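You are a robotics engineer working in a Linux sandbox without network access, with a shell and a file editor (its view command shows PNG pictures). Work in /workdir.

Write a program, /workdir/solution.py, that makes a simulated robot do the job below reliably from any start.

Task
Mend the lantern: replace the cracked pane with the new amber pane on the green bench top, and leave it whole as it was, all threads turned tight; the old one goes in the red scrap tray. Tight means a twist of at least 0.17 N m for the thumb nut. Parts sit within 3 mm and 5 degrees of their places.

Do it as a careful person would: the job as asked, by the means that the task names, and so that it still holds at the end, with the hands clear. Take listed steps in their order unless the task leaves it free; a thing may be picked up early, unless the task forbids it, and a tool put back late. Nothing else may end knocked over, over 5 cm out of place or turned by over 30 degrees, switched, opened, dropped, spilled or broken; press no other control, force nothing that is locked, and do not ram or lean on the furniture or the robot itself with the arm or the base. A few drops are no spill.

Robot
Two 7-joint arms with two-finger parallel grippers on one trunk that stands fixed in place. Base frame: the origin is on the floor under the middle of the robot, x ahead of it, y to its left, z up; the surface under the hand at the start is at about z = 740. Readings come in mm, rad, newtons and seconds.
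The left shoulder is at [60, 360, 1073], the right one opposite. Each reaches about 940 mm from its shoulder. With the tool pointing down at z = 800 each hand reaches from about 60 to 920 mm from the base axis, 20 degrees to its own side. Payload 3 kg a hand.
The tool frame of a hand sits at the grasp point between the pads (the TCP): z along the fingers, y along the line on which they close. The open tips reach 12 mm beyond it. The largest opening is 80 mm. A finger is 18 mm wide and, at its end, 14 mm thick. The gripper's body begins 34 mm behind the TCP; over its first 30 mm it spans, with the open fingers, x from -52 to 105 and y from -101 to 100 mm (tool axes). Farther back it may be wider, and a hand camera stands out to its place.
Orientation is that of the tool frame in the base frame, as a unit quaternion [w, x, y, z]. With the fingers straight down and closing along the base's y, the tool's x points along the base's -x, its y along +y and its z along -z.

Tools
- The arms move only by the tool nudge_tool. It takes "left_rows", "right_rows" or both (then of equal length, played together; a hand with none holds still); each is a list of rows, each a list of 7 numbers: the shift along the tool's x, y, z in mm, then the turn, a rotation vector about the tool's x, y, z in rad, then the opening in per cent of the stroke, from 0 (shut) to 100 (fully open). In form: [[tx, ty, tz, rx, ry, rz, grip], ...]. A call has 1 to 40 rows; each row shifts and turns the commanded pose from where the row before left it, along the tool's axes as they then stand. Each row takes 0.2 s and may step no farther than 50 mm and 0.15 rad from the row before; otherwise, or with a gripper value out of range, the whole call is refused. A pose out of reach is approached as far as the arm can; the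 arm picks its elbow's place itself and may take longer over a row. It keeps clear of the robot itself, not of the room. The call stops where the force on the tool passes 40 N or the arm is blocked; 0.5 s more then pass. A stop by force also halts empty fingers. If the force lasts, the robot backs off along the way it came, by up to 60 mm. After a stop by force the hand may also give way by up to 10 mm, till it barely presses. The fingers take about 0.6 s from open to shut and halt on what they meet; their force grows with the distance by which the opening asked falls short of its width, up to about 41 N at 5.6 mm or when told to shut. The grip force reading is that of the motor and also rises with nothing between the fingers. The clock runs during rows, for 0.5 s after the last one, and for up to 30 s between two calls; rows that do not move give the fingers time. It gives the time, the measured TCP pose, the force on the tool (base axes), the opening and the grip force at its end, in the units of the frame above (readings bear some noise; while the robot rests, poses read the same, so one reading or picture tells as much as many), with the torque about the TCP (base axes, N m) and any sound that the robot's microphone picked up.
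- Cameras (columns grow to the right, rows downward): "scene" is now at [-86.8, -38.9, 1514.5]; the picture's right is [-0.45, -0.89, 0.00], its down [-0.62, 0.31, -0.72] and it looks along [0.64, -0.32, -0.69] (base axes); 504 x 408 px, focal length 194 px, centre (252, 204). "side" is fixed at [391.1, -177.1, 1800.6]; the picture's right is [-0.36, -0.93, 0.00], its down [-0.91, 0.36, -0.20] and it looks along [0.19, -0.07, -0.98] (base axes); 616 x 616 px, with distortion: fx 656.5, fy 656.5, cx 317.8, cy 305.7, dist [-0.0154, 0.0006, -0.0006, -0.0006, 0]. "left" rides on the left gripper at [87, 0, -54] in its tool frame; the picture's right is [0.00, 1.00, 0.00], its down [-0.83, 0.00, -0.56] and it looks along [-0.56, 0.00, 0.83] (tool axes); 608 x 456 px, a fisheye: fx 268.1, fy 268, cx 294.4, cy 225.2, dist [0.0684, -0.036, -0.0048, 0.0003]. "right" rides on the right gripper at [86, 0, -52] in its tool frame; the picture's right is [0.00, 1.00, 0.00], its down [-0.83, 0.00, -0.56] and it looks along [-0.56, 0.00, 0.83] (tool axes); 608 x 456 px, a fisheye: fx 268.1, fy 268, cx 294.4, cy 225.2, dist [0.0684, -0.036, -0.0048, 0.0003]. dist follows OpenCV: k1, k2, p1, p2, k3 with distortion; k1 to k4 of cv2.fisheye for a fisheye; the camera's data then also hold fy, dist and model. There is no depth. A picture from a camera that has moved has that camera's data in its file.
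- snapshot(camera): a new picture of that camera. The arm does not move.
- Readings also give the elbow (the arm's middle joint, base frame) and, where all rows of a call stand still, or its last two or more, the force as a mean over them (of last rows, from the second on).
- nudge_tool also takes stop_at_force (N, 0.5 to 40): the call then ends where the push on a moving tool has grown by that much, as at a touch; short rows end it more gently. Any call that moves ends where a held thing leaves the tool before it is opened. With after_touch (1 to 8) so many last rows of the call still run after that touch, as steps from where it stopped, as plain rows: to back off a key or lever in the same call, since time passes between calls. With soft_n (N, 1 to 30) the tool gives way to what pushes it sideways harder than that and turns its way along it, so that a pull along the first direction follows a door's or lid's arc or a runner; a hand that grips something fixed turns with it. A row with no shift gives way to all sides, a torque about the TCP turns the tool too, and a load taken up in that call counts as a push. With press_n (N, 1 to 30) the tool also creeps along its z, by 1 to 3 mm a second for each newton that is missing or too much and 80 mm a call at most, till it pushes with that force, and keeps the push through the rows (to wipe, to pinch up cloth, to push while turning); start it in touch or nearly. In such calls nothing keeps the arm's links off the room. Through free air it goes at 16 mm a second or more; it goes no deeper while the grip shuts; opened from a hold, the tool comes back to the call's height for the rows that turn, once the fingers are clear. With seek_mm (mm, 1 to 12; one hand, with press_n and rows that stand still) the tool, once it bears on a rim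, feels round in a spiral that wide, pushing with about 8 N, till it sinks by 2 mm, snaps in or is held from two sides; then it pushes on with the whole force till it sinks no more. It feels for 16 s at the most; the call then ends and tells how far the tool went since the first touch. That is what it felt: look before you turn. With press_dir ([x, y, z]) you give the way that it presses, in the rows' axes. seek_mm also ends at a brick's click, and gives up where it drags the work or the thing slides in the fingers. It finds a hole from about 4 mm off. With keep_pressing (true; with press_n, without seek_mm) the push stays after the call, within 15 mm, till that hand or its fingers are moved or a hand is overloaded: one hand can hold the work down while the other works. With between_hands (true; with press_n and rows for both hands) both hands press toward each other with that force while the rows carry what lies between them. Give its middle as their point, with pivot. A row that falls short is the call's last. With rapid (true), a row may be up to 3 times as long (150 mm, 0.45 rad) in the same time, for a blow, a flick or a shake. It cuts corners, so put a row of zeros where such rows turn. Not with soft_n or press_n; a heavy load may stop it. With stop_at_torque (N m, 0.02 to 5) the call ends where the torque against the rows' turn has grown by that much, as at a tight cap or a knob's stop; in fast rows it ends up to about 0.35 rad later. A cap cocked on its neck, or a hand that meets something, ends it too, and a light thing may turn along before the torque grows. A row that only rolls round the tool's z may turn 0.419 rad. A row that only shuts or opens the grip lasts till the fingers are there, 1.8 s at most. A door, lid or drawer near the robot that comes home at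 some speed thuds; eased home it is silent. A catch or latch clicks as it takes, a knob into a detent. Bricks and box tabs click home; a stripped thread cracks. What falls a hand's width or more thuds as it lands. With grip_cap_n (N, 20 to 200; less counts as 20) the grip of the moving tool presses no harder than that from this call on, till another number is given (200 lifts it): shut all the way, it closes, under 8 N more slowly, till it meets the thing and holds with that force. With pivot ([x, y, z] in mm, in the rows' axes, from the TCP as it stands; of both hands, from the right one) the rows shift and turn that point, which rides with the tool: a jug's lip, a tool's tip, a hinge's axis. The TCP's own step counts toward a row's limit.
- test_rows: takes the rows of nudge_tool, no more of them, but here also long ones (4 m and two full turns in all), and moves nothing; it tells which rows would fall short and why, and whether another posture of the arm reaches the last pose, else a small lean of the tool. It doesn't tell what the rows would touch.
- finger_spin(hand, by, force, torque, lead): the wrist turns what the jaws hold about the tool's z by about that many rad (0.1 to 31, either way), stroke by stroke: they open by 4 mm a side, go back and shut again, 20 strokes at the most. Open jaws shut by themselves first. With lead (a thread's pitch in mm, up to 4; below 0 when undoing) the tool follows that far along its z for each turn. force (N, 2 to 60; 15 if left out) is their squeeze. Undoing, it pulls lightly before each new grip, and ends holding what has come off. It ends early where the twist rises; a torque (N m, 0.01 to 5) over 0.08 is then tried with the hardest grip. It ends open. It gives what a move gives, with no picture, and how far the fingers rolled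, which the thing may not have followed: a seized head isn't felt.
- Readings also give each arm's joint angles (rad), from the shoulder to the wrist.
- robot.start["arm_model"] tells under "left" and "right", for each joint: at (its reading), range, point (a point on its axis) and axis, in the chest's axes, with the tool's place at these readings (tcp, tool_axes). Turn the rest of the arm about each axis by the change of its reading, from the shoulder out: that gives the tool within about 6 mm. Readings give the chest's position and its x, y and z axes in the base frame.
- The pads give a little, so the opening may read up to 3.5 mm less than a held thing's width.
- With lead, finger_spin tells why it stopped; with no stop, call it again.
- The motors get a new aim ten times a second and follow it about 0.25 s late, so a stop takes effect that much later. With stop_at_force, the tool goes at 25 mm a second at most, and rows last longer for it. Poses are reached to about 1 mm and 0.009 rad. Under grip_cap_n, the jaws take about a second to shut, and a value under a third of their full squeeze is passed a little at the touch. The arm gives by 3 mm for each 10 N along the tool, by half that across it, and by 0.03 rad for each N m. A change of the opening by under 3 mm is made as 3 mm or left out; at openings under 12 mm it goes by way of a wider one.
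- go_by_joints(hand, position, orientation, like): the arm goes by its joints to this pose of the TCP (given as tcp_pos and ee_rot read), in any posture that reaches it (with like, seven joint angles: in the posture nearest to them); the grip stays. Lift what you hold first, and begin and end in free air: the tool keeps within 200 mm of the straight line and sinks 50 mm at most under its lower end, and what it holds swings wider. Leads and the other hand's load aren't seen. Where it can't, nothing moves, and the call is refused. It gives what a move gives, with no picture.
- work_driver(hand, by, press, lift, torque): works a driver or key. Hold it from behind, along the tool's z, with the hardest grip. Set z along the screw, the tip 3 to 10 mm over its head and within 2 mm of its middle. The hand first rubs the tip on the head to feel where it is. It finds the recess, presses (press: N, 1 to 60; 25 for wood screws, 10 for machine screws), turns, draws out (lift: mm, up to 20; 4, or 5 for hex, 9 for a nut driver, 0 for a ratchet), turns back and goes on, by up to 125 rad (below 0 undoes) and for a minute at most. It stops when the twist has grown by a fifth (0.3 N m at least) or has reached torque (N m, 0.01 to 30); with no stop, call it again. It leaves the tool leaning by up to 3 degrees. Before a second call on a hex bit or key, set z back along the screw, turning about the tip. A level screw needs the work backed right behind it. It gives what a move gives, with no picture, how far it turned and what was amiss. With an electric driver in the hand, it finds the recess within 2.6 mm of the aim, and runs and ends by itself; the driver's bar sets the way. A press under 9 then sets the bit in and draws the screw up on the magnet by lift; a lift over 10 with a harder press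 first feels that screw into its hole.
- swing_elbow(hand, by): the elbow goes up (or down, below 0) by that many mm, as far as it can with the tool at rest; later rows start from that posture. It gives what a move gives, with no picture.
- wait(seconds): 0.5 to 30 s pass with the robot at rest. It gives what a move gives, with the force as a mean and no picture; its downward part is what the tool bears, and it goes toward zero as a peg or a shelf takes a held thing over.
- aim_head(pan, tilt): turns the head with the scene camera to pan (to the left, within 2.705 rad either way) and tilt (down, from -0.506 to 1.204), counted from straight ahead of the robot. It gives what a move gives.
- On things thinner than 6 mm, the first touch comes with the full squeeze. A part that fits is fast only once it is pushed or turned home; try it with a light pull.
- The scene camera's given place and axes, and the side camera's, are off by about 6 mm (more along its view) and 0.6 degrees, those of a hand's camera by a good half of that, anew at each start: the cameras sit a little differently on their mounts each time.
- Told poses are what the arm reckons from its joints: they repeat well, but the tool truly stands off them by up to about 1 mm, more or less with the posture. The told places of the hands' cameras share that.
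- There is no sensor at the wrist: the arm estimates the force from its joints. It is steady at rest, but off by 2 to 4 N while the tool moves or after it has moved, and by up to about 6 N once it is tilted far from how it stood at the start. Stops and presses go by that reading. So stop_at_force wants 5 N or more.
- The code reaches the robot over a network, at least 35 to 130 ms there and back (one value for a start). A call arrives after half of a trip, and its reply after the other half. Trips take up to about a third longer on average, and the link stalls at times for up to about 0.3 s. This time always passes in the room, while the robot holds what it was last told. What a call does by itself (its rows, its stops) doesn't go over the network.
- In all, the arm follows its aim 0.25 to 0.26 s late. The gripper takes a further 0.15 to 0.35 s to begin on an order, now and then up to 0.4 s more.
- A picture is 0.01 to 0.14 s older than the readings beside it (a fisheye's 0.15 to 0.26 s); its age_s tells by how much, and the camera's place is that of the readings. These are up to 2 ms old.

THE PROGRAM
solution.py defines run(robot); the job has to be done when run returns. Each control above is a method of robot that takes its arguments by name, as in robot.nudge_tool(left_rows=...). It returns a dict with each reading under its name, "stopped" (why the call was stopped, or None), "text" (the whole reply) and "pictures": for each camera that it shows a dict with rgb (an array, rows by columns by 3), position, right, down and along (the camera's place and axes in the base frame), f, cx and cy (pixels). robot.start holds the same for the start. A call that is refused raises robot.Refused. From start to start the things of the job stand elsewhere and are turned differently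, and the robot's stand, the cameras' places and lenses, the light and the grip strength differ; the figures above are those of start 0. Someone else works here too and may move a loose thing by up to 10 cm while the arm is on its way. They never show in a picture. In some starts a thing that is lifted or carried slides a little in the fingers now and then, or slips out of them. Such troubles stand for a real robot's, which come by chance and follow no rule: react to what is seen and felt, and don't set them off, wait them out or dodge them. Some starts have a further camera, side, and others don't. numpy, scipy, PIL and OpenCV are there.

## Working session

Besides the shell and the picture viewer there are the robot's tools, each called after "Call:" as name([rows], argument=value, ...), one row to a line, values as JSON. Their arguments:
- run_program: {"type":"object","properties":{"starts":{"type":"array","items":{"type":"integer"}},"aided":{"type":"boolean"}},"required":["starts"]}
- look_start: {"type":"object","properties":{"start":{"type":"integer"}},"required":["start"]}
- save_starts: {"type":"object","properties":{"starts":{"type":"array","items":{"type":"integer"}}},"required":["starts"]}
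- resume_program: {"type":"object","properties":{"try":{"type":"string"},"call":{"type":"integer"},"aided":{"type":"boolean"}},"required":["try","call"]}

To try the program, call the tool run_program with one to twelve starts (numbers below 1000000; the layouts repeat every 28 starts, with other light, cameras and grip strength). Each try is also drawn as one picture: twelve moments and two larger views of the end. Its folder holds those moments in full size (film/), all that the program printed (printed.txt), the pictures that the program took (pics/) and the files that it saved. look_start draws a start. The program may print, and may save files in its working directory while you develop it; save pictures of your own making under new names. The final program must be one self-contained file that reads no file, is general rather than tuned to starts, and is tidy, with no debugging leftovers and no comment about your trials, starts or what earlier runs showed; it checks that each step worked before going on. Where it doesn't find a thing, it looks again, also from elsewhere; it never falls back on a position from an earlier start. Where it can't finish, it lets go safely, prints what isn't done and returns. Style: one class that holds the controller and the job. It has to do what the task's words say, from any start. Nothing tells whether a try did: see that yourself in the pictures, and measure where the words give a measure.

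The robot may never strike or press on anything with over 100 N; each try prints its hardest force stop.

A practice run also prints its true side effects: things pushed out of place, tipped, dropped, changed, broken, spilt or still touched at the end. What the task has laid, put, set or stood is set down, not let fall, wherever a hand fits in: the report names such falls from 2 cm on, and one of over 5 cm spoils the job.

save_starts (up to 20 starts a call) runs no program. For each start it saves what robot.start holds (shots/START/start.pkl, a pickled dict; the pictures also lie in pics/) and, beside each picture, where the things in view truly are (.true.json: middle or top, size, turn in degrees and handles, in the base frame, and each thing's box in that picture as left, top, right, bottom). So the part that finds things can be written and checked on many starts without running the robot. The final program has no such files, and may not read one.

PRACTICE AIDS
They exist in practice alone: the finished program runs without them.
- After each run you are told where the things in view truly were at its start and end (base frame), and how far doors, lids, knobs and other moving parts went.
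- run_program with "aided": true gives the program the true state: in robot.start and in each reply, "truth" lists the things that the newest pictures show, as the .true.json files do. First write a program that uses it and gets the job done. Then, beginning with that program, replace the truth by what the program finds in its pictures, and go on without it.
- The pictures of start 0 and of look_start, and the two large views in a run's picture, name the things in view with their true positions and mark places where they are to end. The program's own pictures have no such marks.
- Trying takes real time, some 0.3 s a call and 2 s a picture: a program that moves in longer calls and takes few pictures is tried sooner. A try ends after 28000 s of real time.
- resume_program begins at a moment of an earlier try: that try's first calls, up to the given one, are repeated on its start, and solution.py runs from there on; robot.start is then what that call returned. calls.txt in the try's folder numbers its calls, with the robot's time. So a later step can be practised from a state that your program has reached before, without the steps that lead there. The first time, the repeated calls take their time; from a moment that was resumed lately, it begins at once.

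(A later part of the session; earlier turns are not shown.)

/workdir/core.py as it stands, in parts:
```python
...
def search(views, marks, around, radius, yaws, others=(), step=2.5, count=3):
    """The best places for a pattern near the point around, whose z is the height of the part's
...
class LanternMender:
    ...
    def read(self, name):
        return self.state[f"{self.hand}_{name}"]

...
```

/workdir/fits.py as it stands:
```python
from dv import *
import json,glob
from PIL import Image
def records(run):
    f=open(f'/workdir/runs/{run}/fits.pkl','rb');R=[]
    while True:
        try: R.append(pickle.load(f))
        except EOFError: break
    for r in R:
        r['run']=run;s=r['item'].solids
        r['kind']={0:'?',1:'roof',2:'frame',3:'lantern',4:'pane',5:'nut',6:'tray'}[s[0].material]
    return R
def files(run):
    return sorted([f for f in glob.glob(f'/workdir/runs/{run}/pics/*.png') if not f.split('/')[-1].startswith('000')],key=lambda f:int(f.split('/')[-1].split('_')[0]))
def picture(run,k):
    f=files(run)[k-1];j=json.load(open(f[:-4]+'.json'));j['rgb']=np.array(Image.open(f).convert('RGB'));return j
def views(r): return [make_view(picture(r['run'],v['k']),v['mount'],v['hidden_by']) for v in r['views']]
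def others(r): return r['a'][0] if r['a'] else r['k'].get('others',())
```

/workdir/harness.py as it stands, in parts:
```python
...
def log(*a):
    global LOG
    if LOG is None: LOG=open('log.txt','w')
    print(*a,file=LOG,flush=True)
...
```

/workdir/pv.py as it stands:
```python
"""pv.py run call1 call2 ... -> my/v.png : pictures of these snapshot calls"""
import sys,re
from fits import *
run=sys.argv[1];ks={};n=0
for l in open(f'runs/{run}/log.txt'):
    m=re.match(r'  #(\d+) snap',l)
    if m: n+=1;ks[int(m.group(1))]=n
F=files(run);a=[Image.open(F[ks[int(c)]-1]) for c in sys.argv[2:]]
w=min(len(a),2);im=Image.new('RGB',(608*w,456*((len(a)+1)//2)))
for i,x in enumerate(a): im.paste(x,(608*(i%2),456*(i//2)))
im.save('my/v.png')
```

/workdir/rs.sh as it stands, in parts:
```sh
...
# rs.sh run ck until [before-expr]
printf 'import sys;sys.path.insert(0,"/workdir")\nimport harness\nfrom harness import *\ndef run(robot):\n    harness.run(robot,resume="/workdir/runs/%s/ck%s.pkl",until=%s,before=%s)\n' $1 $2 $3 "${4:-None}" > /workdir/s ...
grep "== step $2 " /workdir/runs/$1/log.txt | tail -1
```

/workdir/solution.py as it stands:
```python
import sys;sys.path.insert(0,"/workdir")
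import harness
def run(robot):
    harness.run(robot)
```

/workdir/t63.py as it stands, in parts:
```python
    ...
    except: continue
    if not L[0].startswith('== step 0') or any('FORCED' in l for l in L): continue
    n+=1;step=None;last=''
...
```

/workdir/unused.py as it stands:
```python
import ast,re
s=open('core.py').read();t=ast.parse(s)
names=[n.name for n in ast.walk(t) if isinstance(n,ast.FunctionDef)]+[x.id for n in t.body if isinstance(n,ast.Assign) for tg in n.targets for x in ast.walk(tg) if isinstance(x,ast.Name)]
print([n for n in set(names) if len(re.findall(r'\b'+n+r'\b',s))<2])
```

View /workdir/runs/093_start320/film.png

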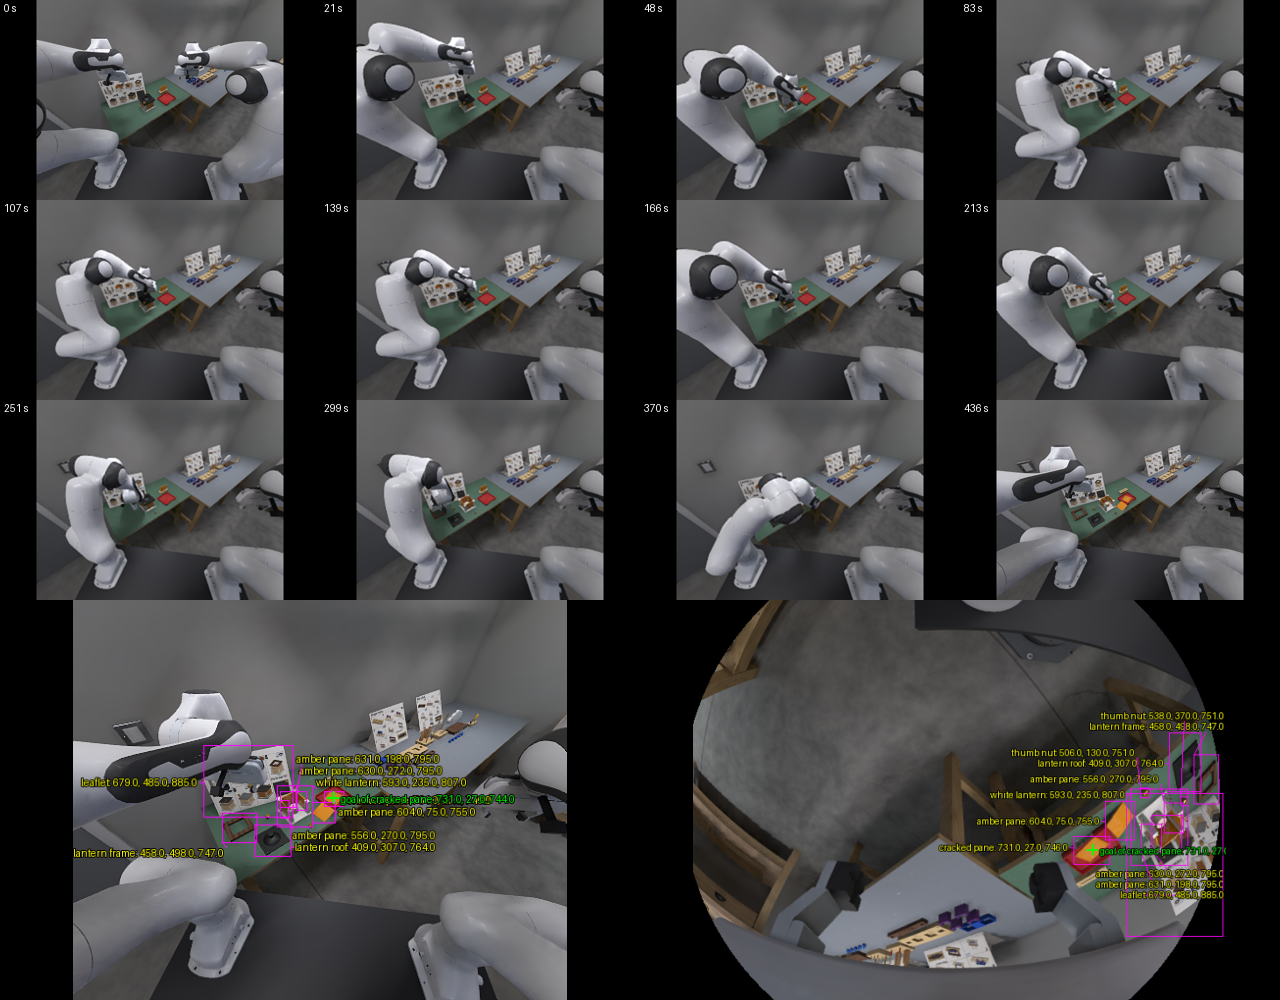

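```bash
cd /workdir && grep -n "pane_shift" -A12 harness.py | head -40; python pv.py 093_start320 160 167 171 179; grep -h "pane_shift" runs/09*/log.txt runs/08[0-9]*/log.txt | head -30
```

```text
62:    p0=core.pane_shift
63-    def ps(v,T):
64:        r=p0(v,T);t=min([t for t in P.truth if t['name']=='amber pane'] or [dict(centre=[0,0,0])],key=lambda t:np.linalg.norm(np.array(t['centre'])-T[:3,3]));log('    pane_shift',r,'true',carry_points(inverse(T),t['centre']));return r
65:    core.pane_shift=ps
66-    c0=core.crack_share
67-    def crack(*a):
68-        r=c0(*a)
69-        if r>=0: log("    crack",fmt(a[1]),round(r,3))
70-        return r
71-    core.crack_share=crack
72-    b0=LanternMender.best_fit
73-    def best_fit(self,item,views,guesses,**k):
74-        BUSY[0]=len(guesses)>3;r=b0(self,item,views,guesses,**k)
75-        if BUSY[0]: log('    best of',len(guesses),f'{len(views)}v',f'{r.share:.2f}',r.count,r.count and fmt(r.T),r.count and r.T[:3,2],[(t['centre'],t['yaw'],t['tilt']) for t in P.truth if getattr(item,'kind','?') in t['name']])
76-        BUSY[0]=0;return r
77-    LanternMender.best_fit=best_fit
    pane_shift 1.5 true [ 0.95  0.25 43.  ]
    pane_shift 1.25 true [ 0.47 -0.44 43.  ]
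    pane_shift 0.75 true [ 0.09  0.12 43.  ]
    pane_shift 0.75 true [ 1.  -0.1 43. ]
    pane_shift 0.75 true [ 0.39 -0.49 43.  ]
    pane_shift 1.25 true [ 1.52 -0.21 42.99]
    pane_shift -0.75 true [-1.06 -0.59 43.  ]
    pane_shift 0.75 true [ 0.75 -0.23 43.  ]
    pane_shift 1.75 true [ 1.3   0.5  43.01]
    pane_shift 1.75 true [ 2.59 -0.33 43.  ]
    pane_shift 0.25 true [-0.25 -0.65 43.  ]
    pane_shift 1.0 true [-0.27 -0.33 43.  ]
    pane_shift 0.25 true [-0.18 -0.19 43.  ]
    pane_shift 1.25 true [ 1.5  -0.41 43.  ]
    pane_shift -0.75 true [-0.76 -0.79 44.  ]
    pane_shift -1.75 true [-1.58 -0.22 43.  ]
    pane_shift -2.25 true [-1.87 -0.09 43.01]
```

View /workdir/my/v.png

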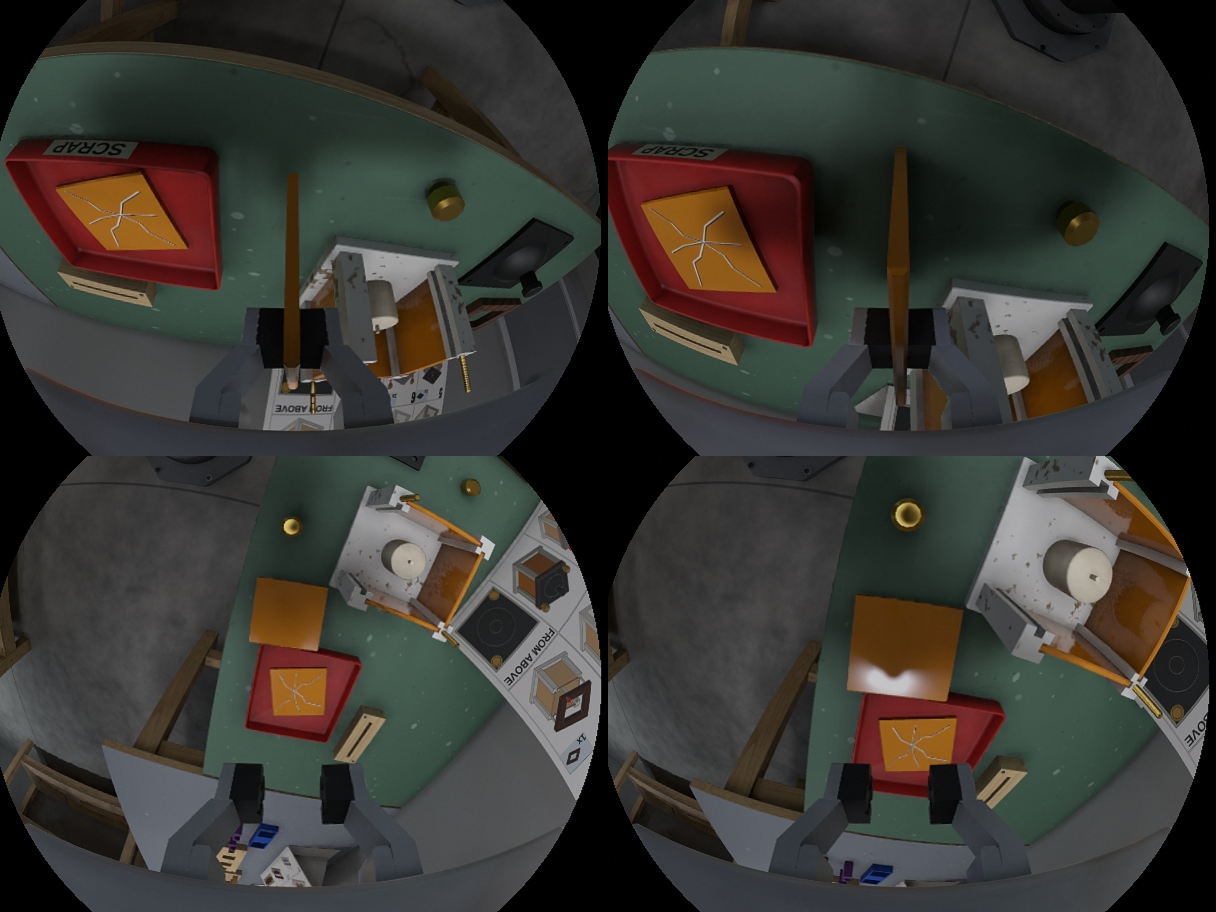

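```bash
cd /workdir && python - <<'E'
import glob,re,os,collections
rows=[]
n=0
for d in sorted(glob.glob('runs/0[4-9]*_start*')):
    f=d+'/log.txt'
    if not os.path.exists(f): continue
    t=open(f).read()
    if 'FORCED' in t or '== step 0' not in t: continue
    sol=open(d+'/solution.py').read()
    if 'forced' in sol or 'until' in sol: continue
    n+=1
    L=t.split('\n')
    for i,l in enumerate(L):
        if l.startswith('EXC') and 'slipped' in l:
            prev=[x for x in L[:i] if x.startswith('  #')][-1]
            p=re.search(r'p\[[^]]*\]',prev)
            step=[x for x in L[:i] if x.startswith('== step')][-1].split()[2]
            nxt=[x for x in L[i:] if ' snap [' in x][:1]
            fin='gave up' if '> give_up' in t else 'ok'
            rows.append((d[5:],step,re.search(r"'(.*) slipped",l).group(1) if re.search(r"'(.*) slipped",l) else l[:30],p and p.group(0),' '.join(l.split(')')[-1].split()[-5:-2]),nxt and re.sub(r'.*snap ','',nxt[0])[:60],fin))
print(n,len(rows))
for r in sorted(rows,key=lambda r:r[2]): print(*r)
E
for r in 084 085 086 087 089 090 091 092; do for d in runs/${r}_*; do echo $d $(wc -l < $d/solution.py); done; done | head -30
```

```text
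147 32
053_start100 1 a thumb nut p[560.9, -379.7, 924.0] take_off pick_up lift [cracked pane [480.0, -526.0, 746.0] yaw165.0 tilt90] ok
053_start105 1 a thumb nut p[659.1, -113.5, 935.3] take_off pick_up lift [cracked pane [493.0, -452.0, 746.0] yaw-21.0 tilt90] ok
055_start118 9 a thumb nut p[484.6, -304.3, 921.1] put_on seat travel [thumb nut [496.0, -248.0, 752.0] yaw-30.0 tilt85] [cracked  ok
055_start123 9 a thumb nut p[611.7, 240.3, 937.8] put_on seat travel [thumb nut [689.0, 269.0, 752.0] yaw-42.0 tilt85] [cracked p ok
056_start136 1 a thumb nut p[772.2, 34.3, 924.0] take_off pick_up lift [cracked pane [813.0, -134.0, 746.0] yaw-120.0 tilt90] ok
059_start152 2 a thumb nut p[521.2, 233.6, 913.3] take_off pick_up lift [cracked pane [736.0, 40.0, 746.0] yaw-26.0 tilt90] ok
060_start155 10 a thumb nut p[601.7, -373.1, 791.3] put_on pick_up lift [cracked pane [417.0, -533.0, 746.0] yaw-32.0 tilt90] ok
063_start220 9 a thumb nut p[588.1, -18.6, 790.3] put_on pick_up lift [cracked pane [824.0, -140.0, 746.0] yaw-120.0 tilt90] ok
071_start239 1 a thumb nut p[660.4, -243.6, 934.1] set_down travel follow [thumb nut [641.0, -233.0, 872.0] yaw-3.0 tilt85] ok
083_start289 1 a thumb nut p[603.2, 17.9, 940.9] set_down travel follow [thumb nut [630.0, 3.0, 871.0] yaw120.0 tilt180] gave up
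088_start300 9 a thumb nut p[408.6, -375.1, 786.4] pick_up lift move [cracked pane [431.0, -622.0, 746.0] yaw165.0 tilt90] ok
088_start307 2 a thumb nut p[521.8, -234.4, 883.3] pick_up unscrew grip_anew [white lantern [486.0, -232.0, 843.0] yaw142.0 tilt27] [ambe gave up
093_start317 1 a thumb nut p[517.3, -10.7, 908.8] set_down travel follow [thumb nut [500.0, -124.0, 12.0] yaw-81.0 tilt90] gave up
063_start220 5 the cracked pane p[655.4, 55.3, 891.8] scrap_old_pane pick_up lift [cracked pane [824.0, -140.0, 746.0] yaw-120.0 tilt90] ok
072_start257 5 the cracked pane p[561.5, 127.4, 868.2] pick_up lift move [cracked pane [689.0, -106.0, 746.0] yaw-51.0 tilt90] ok
056_start129 4 the frame p[630.6, 276.5, 896.4] take_off pick_up lift [cracked pane [774.0, 10.0, 746.0] yaw-45.0 tilt90] ok
056_start129 7 the frame p[372.3, 516.4, 781.1] put_on pick_up lift [cracked pane [774.0, 10.0, 746.0] yaw-45.0 tilt90] ok
056_start135 4 the frame p[712.7, -544.3, 839.7] park set_down travel [cracked pane [432.0, -565.0, 746.0] yaw165.0 tilt90] ok
063_start209 4 the frame p[678.7, 166.1, 906.6] take_off pick_up lift [lantern frame [631.0, 124.0, 878.0] yaw-45.0 tilt22] ok
063_start220 7 the frame p[448.6, 394.3, 789.1] put_on pick_up lift [cracked pane [824.0, -140.0, 746.0] yaw-120.0 tilt90] ok
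070_start232 4 the frame p[517.0, 240.6, 905.1] take_off pick_up lift [cracked pane [699.0, -24.0, 746.0] yaw-30.0 tilt90] ok
071_start241 7 the frame p[372.9, 518.2, 781.2] pick_up lift move [cracked pane [773.0, 9.0, 746.0] yaw-45.0 tilt90] ok
083_start297 7 the frame p[377.5, 496.7, 908.7] seat travel follow [cracked pane [774.0, 11.0, 746.0] yaw-45.0 tilt90] ok
083_start291 6 the new pane p[531.3, 18.3, 852.4] regrasp lift move [amber pane [550.0, 50.0, 760.0] yaw-19.0 tilt79] [cracked p gave up
093_start320 6 the new pane p[601.4, 83.1, 855.2] regrasp lift move [amber pane [604.0, 75.0, 755.0] yaw54.0 tilt73] [cracked pa gave up
056_start129 8 the roof p[440.3, 271.0, 934.6] put_on seat travel [cracked pane [774.0, 10.0, 746.0] yaw-45.0 tilt90] ok
060_start153 8 the roof p[516.0, 269.2, 818.4] put_on pick_up lift [cracked pane [781.0, -171.0, 746.0] yaw-119.0 tilt90] ok
063_start201 3 the roof p[506.5, 282.2, 940.7] park set_down travel [lantern roof [498.0, 240.0, 770.0] yaw-67.0 tilt5] ok
063_start220 8 the roof p[492.9, 201.8, 934.9] put_on seat travel [cracked pane [824.0, -140.0, 746.0] yaw-120.0 tilt90] ok
070_start234 8 the roof p[432.6, 308.4, 818.1] put_on pick_up lift [cracked pane [769.0, -64.0, 746.0] yaw-61.0 tilt90] ok
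071_start241 3 the roof p[659.6, 234.8, 932.6] pick_up lift move [cracked pane [773.0, 9.0, 746.0] yaw-45.0 tilt90] ok
072_start255 8 the roof p[451.6, -5.6, 817.9] pick_up lift move [cracked pane [506.0, -448.0, 746.0] yaw159.0 tilt90] ok
runs/084_start289 5
runs/085_start289 7
runs/086_start289 5
runs/087_start292 5
runs/089_start307 12
runs/090_start307 12
runs/091_start307 11
runs/092_start307 11
```

```bash
cd /workdir && ./build.sh; python unused.py; awk 'length>120' core.py | wc -l; wc -l core.py; grep -n -i "start [0-9]\|trial\|debug\|earlier run\|TODO" core.py; cat src/e_job.py
```

```text
['__init__']
0
1760 core.py

    def best_of(self, options, margin=2.5):
        """The key of the option whose tool poses are all in reach, with most room and least strain."""
        options = [(key, poses) for key, poses in options if all(map(self.reaches, poses))]
        rooms = self.rooms([T for _, poses in options for T in poses])
        ranked = []
        for key, poses in options:
            room = min([next(rooms) for _ in poses])
            if room > margin:
                ranked.append((max(map(self.strain, poses)) - min(room, 20) + 0.01 * len(ranked), key, poses))
        ranked.sort(key=lambda entry: entry[0])
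        return next((key for _, key, poses in ranked[:12] if all(map(self.can_follow, poses))), None)

    def carry_pose(self, T, period, margin=2.5, lie=np.eye(4)):
        """The tool's pose that has the held part at T, or turned from there by some periods."""
        poses = [turned @ lie @ inverse(self.hold) for turned in turned_by(T, period)]
        return self.best_of([(tool, [tool, raised(tool, 60)]) for tool in poses], margin)

    # ------------------------------------------------------------------------------ looking

    def view_of(self, picture):
        hidden_by = [thing(PALM + fingers(self.read("gripper_width")), self.tool())]
        if self.held:
            hidden_by.append(thing(self.held.solids, self.tool() @ self.hold))
        return make_view(picture, self.mount, hidden_by)

    def look(self):
        return self.view_of(self.robot.snapshot(camera=self.hand)["pictures"][self.hand])

    def tour(self, places):
        """The views from those of the places to which there is a way, one by one."""
        for route in filter(None, map(self.route, places)):
            self.follow(route)
            yield self.look()

    def guesses(self, item, views, around, radius):
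        """Where these views may show the item upright, around a point at the height of its foot."""
        yaws = (0 if item.T is None else yaw_of(item.T)) + np.arange(-item.period / 2, item.period / 2, 0.1)
        places = search(views, item.marks, around, radius, yaws, self.things(but=item))
        return [T for score, T in places if score > 0.6 * places[0][0] > 0.12]

    def is_twin(self, item, T):
        """Whether what looks like the item at T is the other nut."""
        return any(gap(T, self.where(nut)) < 15 for nut in self.nuts if nut is not item and item.solids is NUT)

    def best_fit(self, item, views, guesses):
        """The best of the fits that begin at these poses, leaving out those onto a twin of the item."""
        fits = [fit(thing(item.solids, T), views, self.things(but=item)) for T in guesses]
        return max((found for found in fits if found.count > 15 and not self.is_twin(item, found.T)),
                   key=lambda found: found.share * found.count, default=Record(share=0.0, count=0))

    def pick_out(self, item, views, around, radius):
        """Give the item the pose in which these views show it. False if they don't."""
        found = self.best_fit(item, views, self.guesses(item, views, around, radius))
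        if found.share > 0.35:
            item.T = found.T
        return found.share > 0.35

    def lookouts(self, place, height):
        """Poses at this height, or higher if need be, from which the camera sees a place from each side."""
        aside = (170, -170) if self.held and self.held.kind in BROAD else (0, 100, -100)
        for roll in (0, 1.4, -1.5, -2.9):
            above = tool_down((*place[:2], BENCH + height), self.yaw_for(place, roll))
            poses = [above @ pose((back, across, -up)) for up in (0, 60, 120) for back in (30, 120) for across in aside]
            yield from self.usable(poses, width=self.opening)[:1]

    def find(self, item, last):
        """Look for a thing that is no longer at the pose last: all round there, and then farther off.
        Half a turn doesn't show, so it is taken to have turned the shorter way."""
        for offset in (0, *(250 * heading(yaw) for yaw in QUARTERS)):
            around = at_height(last, BENCH)[:3, 3] + offset
            views = list(self.tour(self.lookouts(around, 300)))
            if views and (self.track_down(item, views, around) if item.kind in KINDS
                          else self.pick_out(item, views, around, 330)):
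                if item.T is not None:
                    item.T = min(turned_by(item.T, np.pi), key=lambda T: np.linalg.norm(turn_between(T, last)))
                return
        raise RuntimeError(f"{item.name} can't be found")

    def track_down(self, part, views, around):
        """Have a close look at what may be a stray part in these views. True once its pose is known."""
        part.solids, part.T, part.fallen = KINDS[part.kind]["solids"], None, False
        found = fit(self.lantern, views, self.things(but=self.lantern), reaches=(12, 8, 5, 3, 2, 2))
        if found.share > 0.4:  # the part may have knocked it aside
            self.lantern.T = found.T
        for place in sightings(views, part.solids, [self.bench, *self.things()], around):
            close = list(self.tour(self.lookouts(place, place[2] - BENCH + 80 + size_of(part.solids) / 2)))
            if len(close) > 1 and self.make_out(part, close, place):
                return True
        return False

    def sits_in_place(self, part, views, least=0.0):
        """Whether these views show the lantern's body where it is due, and the part in its place on it.
        Of a broad part, half of the edges have to agree, and the share least of them."""
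        seated, body = thing(part.solids, self.lantern.T @ part.home), thing(BODY, self.lantern.T)
        rest = thing(BODY + seated_solids(other for other in self.parts if other is not part), self.lantern.T)
        others = [rest, *self.things(but=self.lantern)]
        if fit(body, views, [seated, *others], SNUG, (3, 2, 2)).share < 0.35:
            return False
        if part.kind in BROAD:
            return fit(seated, views, others, SNUG, (3, 2, 2)).share > max(0.5, least)
        return pane_shows(views, seated.T, [self.bench, *others])

    def make_out(self, part, views, place):
        """Give a part that may have come to rest in any way the pose in which these views show it."""
        others, (points, weights) = self.things(), probes(part.solids)
        guesses = tumbled_poses(views, part.solids, [self.bench, *others], place)
        starts = [T for guess in guesses for T in (guess, guess @ part.mimic)]
        fits = [fit(thing(part.solids, T), views, others, LOOSE) for T in starts]
        probed = np.array([carry_points(found.T, points) for found in fits])
        votes = tally(views, part.solids, [self.bench, *others], probed)
        likely = [(vote + found.share + hole_evidence(views, thing(part.solids, found.T), part.holes, others), found)
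                  for vote, found in zip(votes @ weights, fits)
                  if vote > 0.3 and found.share > max(0.25, 1.2 - vote) and not self.is_twin(part, found.T)]
        best = max(likely, key=lambda entry: entry[0], default=(0, None))[1]
        part.seated = part.kind != "nut" and self.sits_in_place(part, views, 0.8 * best.share if best else 0)
        if best and not part.seated:
            part.T = max(best.T, best.T @ part.flip, key=lambda T: T[2, 2])
            part.fallen = part.kind == "pane" or not self.parked(part)
            if self.parked(part):
                part.T = at_height(levelled(part.T), BENCH)
        self.assemble()
        return part.seated or part.T is not None

    def locate(self, item, view=None):
        """Fix a thing's pose from where the hand is. True if it was still about where it had been."""
        last, views = item.T, [view or self.look()]
        found = fit(item, views, self.things(but=item))
        if found.share < 0.55:
            elsewhere = self.best_fit(item, views, self.guesses(item, views, last[:3, 3], 120))
            found = max(found, elsewhere, key=lambda other: other.share)
        stayed = gap(found.T, last) < 6 and abs(turn_between(found.T, last)[2]) < 0.1
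        if found.share < (0.33 if stayed else 0.4) or found.count < 25:
            self.find(item, last)
            return False
        item.T = found.T
        return stayed

    def fit_held(self, view, T, play, reaches):
        """Fit the held part, beginning at T; play is along and about the tool's axes."""
        bare = Record(**{**vars(view), "hidden_by": view.hidden_by[:1]})
        play = np.multiply(play, (1, 1, 1, *[self.held.kind in BROAD] * 3))
        return fit(thing(self.held.solids, T), [bare], self.things(), play, reaches, self.tool())

    def check_hold(self, view):
        """See how the part sits in the fingers: as it was grasped, unless it has clearly slid or turned."""
        if self.held.kind == "pane":  # it is seen edge-on, which tells too little
            return
        found = self.fit_held(view, self.tool() @ self.hold, (1.5, 0.3, 0.5, 0.008, 0.01, 0.02), (5, 3, 2, 2))
        if found.share < 0.7:
            turns = [(0, 0, 0)]
            if self.held.kind in BROAD:
                turns += [(0, 0, 0.1), (0, 0, -0.1), (0, 0.15, 0), (0, -0.15, 0)]
            starts = [raised(self.tool() @ pose(turn=turn) @ self.hold, -by) for turn in turns for by in (0, 4, 8, 12)]
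            slid = max((self.fit_held(view, T, (2, 0.3, 2, 0.03, 0.05, 0.02), (8, 5, 3, 2, 2)) for T in starts),
                       key=lambda other: other.share)
            found = slid if slid.share > found.share + 0.15 else found
        if found.share > 0.35:
            view.hidden_by[1].T, self.hold = found.T, inverse(self.tool()) @ found.T

    def has_tipped(self):
        """Whether the held part has turned in the fingers since it was last seen there."""
        found = self.fit_held(self.look(), self.tool() @ self.hold, (0.5, 0.3, 0.5, 0.02, 0.02, 0.01), (5, 3, 2, 2))
        return found.share < 0.35 or abs(tilt_of(found.T) - tilt_of(self.tool() @ self.hold)) > 0.04

    def tray_holds_pane(self):
        """Whether a good part of a pane shows on the floor of the tray."""
        floor = carry_points(self.tray.T, level_grid(9 * UP, 18, CELL))
        if any((plan_view(view, "amber", floor, [self.tray]) > 0).sum() * CELL ** 2 > 0.4 * 93 * PANE_TOP
               for view in self.tour(self.lookouts(self.tray.T[:3, 3], 200))):
            self.fixtures.append(thing(SCRAP, self.tray.T))
            return True
        return False

    # ------------------------------------------------------------------------- taking stock

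    def spot_lantern(self, lookout):
        """Seek the lantern with both hands' cameras, and take the nearer arm for the job.
        lookout is where the hands go for it, as (x, y to their own side, roll), if anywhere."""
        seen, self.mount = [], np.eye(4)
        for hand in ("left", "right"):
            self.use(hand)
            if lookout:
                place = np.array([lookout[0], -self.side * lookout[1], BENCH + 410])
                self.move(at_height(self.aim, place[2]))
                self.move(tool_down(place, self.yaw_for(place, lookout[2])), rest=4)
            around = np.array([self.aim[0, 3] + 100, self.aim[1, 3], BENCH])
            seen += search([self.look()], self.lantern.marks, around, 400, HALF_ROUND, step=4, count=1)
        score, T = max(seen, key=lambda entry: entry[0])
        if score < 0.4:
            return False
        self.lantern.T = T
        idle, busy = ("right", "left") if T[1, 3] > 0 else ("left", "right")
        for hand in (idle, busy):
            self.use(hand)
            self.opening = 80.0
            self.move(at_height(self.aim, BENCH + 400))
            if hand == idle:
                self.move(tool_down((300, -430 * self.side, BENCH + 410), np.pi))
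        return True

    def survey_bench(self):
        """Look over the bench from high up and fix the lantern roughly. Gives the views, if that works."""
        middle, views = self.lantern.T[:3, 3], []
        for roll, shift in ((0, (90, -200)), (0, (90, 200)), (0, (30, 0)), (-2.9, (0, 0))):
            self.move(tool_down(middle + 370 * UP, self.yaw_for(middle, roll)) @ pose((*shift, 0)), rest=4)
            views.append(self.look())
        # The last two views are from opposite sides, so a camera that sits askew errs in opposite ways.
        A, B = (search([view], self.lantern.marks, middle, 150, HALF_ROUND, count=1)[0][1] for view in views[2:])
        between = upright(*(A[:3, 3] + B[:3, 3]) / 2, yaw_of(A))
        found = fit(thing(self.lantern.solids, between), views[2:], reaches=(8, 5, 3, 3), mount_play=MOUNT_PLAY)
        if found.share < 0.5:
            return None
        self.lantern.T, self.mount = found.T, found.mount
        self.map_bench(remounted(views, self.mount))
        return views

    def map_bench(self, views):
        """Note where the views show bare bench, the wall that rises from its back edge, and the leaflet."""
        self.cells = level_grid(self.lantern.T[:3, 3], 150, CELL)
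        seen = np.max([plan_view(view, "bench", self.cells) for view in views], 0) > 0.5
        self.bare = cv2.morphologyEx(seen.astype(np.uint8), cv2.MORPH_CLOSE, np.ones((3, 3)))
        inner = self.cells[cv2.erode(self.bare, np.ones((7, 7))) > 0]
        middle, sides, angle = cv2.minAreaRect(inner[:, :2].astype(np.float32))
        back = heading(np.radians(angle) + np.pi / 2 * (sides[0] > sides[1]))
        back *= np.sign(back[:2] @ middle)
        depth, length = np.sort(sides) / 2 + 3 * CELL
        self.bench = thing([solid("bench", (-length, length), (-depth, depth), (-30, 0))],
                           upright(*middle, BENCH, bearing(back) - np.pi / 2))
        self.fixtures = [thing(ROOM_WALL, self.bench.T @ pose((0, depth, 0)))]
        around, facing = self.lantern.T[:3, 3], yaw_of(self.bench.T)
        for radius, play, step in ((400, 1.0, 4), (20, 0.08, 2)):
            yaws = facing + play * np.linspace(-1, 1, 11 + int(30 * play))
            (score, T), = search(views[:4], leaflet_marks(), around, radius, yaws, [self.lantern], step, 1)
            around, facing = T[:3, 3], yaw_of(T)
        if score > 0.4:
            self.fixtures += [thing(BOARD, T @ board) for board in BOARDS]

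    def side_lookouts(self):
        """For each pane a pose, if there is one, from which the camera sees it from outside."""
        middle, places = self.lantern.T[:3, 3], []
        for pane in self.panes:
            outward = bearing(self.where(pane)[:3, 3] - middle)
            poses = [tool_down(middle + 170 * UP + far * heading(outward + aside), outward + turn) @ pose((-87, 0, 0))
                     for far in (217, 185, 155) for aside in (0, 0.4, -0.4) for turn in (0, 0.45, -0.45, 0.9, -0.9)]
            places += self.usable(poses, width=self.opening)[:1]
        return places

    def calibrate(self):
        """Look at the lantern from all round, which also tells how the camera sits on the hand.
        Gives the views, if they all agree."""
        middle = self.lantern.T[:3, 3]
        above = [tool_down(middle + height * UP, self.yaw_for(middle, roll))
                 for height, roll in ((280, -3.0), (200, -2.9), (200, -1.5), (200, 1.3))]
        places = self.usable(above, width=self.opening) + self.side_lookouts()
        views = list(self.tour(sorted(places, key=lambda T: self.attitude(T)[1])))
        if len(views) < 4:
            return None
        found = fit(self.lantern, views, reaches=(12, 8, 8, 5, 3, 2, 2), mount_play=MOUNT_PLAY)
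        self.lantern.T, self.mount = found.T, found.mount
        views = remounted(views, self.mount)
        shares = [fit(self.lantern, [view], play=(0.1, 0.1, 0, 0, 0, 0), reaches=(2,)).share for view in views]
        return views if min(shares) > 0.35 else None

    def spot_crack(self, views):
        """Take as the old pane the one that shows pale lines, or else the only one that can't be seen."""
        shares = np.array([max(crack_share(view, self.where(pane), [self.lantern]) for view in views)
                           for pane in self.panes])
        second, most = np.sort(shares)[-2:]
        if most > 0.08 and most > 2 * second:
            self.old_pane = self.panes[shares.argmax()]
        elif most < 0.06 and (shares < 0).sum() == 1:
            self.old_pane = self.panes[shares.argmin()]
        else:
            return False
        self.old_pane.name, self.new_pane.home = "the cracked pane", self.old_pane.home
        return True

    def pick_out_around(self, item, views, height):
        """Find a thing on the bench near the lantern; if these views don't show it, in new ones."""
        around = self.lantern.T[:3, 3] + height * UP
        if self.pick_out(item, views, around, 450):
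            return
        for yaw in np.arange(0, 2 * np.pi, np.pi / 3):
            views = list(self.tour(self.lookouts(around + 200 * heading(yaw), 360)))
            if views and self.pick_out(item, views, around + 200 * heading(yaw), 300):
                return
        raise RuntimeError(f"{item.name} can't be found")

    def take_stock(self):
        for lookout in (None, (450, 150, 0), (550, 350, 0), (450, 150, -2.9)):
            high = self.spot_lantern(lookout) and self.survey_bench()
            close = high and self.calibrate()
            if close and self.spot_crack(close):
                break
        else:
            raise RuntimeError("the lantern and its cracked pane can't be made out")
        high = remounted(high, self.mount)
        self.map_bench(high + close)
        self.pick_out_around(self.tray, high, 0)
        self.pick_out_around(self.new_pane, high, 8)
        self.rack.T, self.lantern.period = self.new_pane.T, np.pi / 2  # no thing is ever turned round far
        self.plan_parking()
```

```bash
cd /workdir && cp core.py solution.py && cp core.py fallback_094.py && cp -r src src_094
```

```text
(no output)
```

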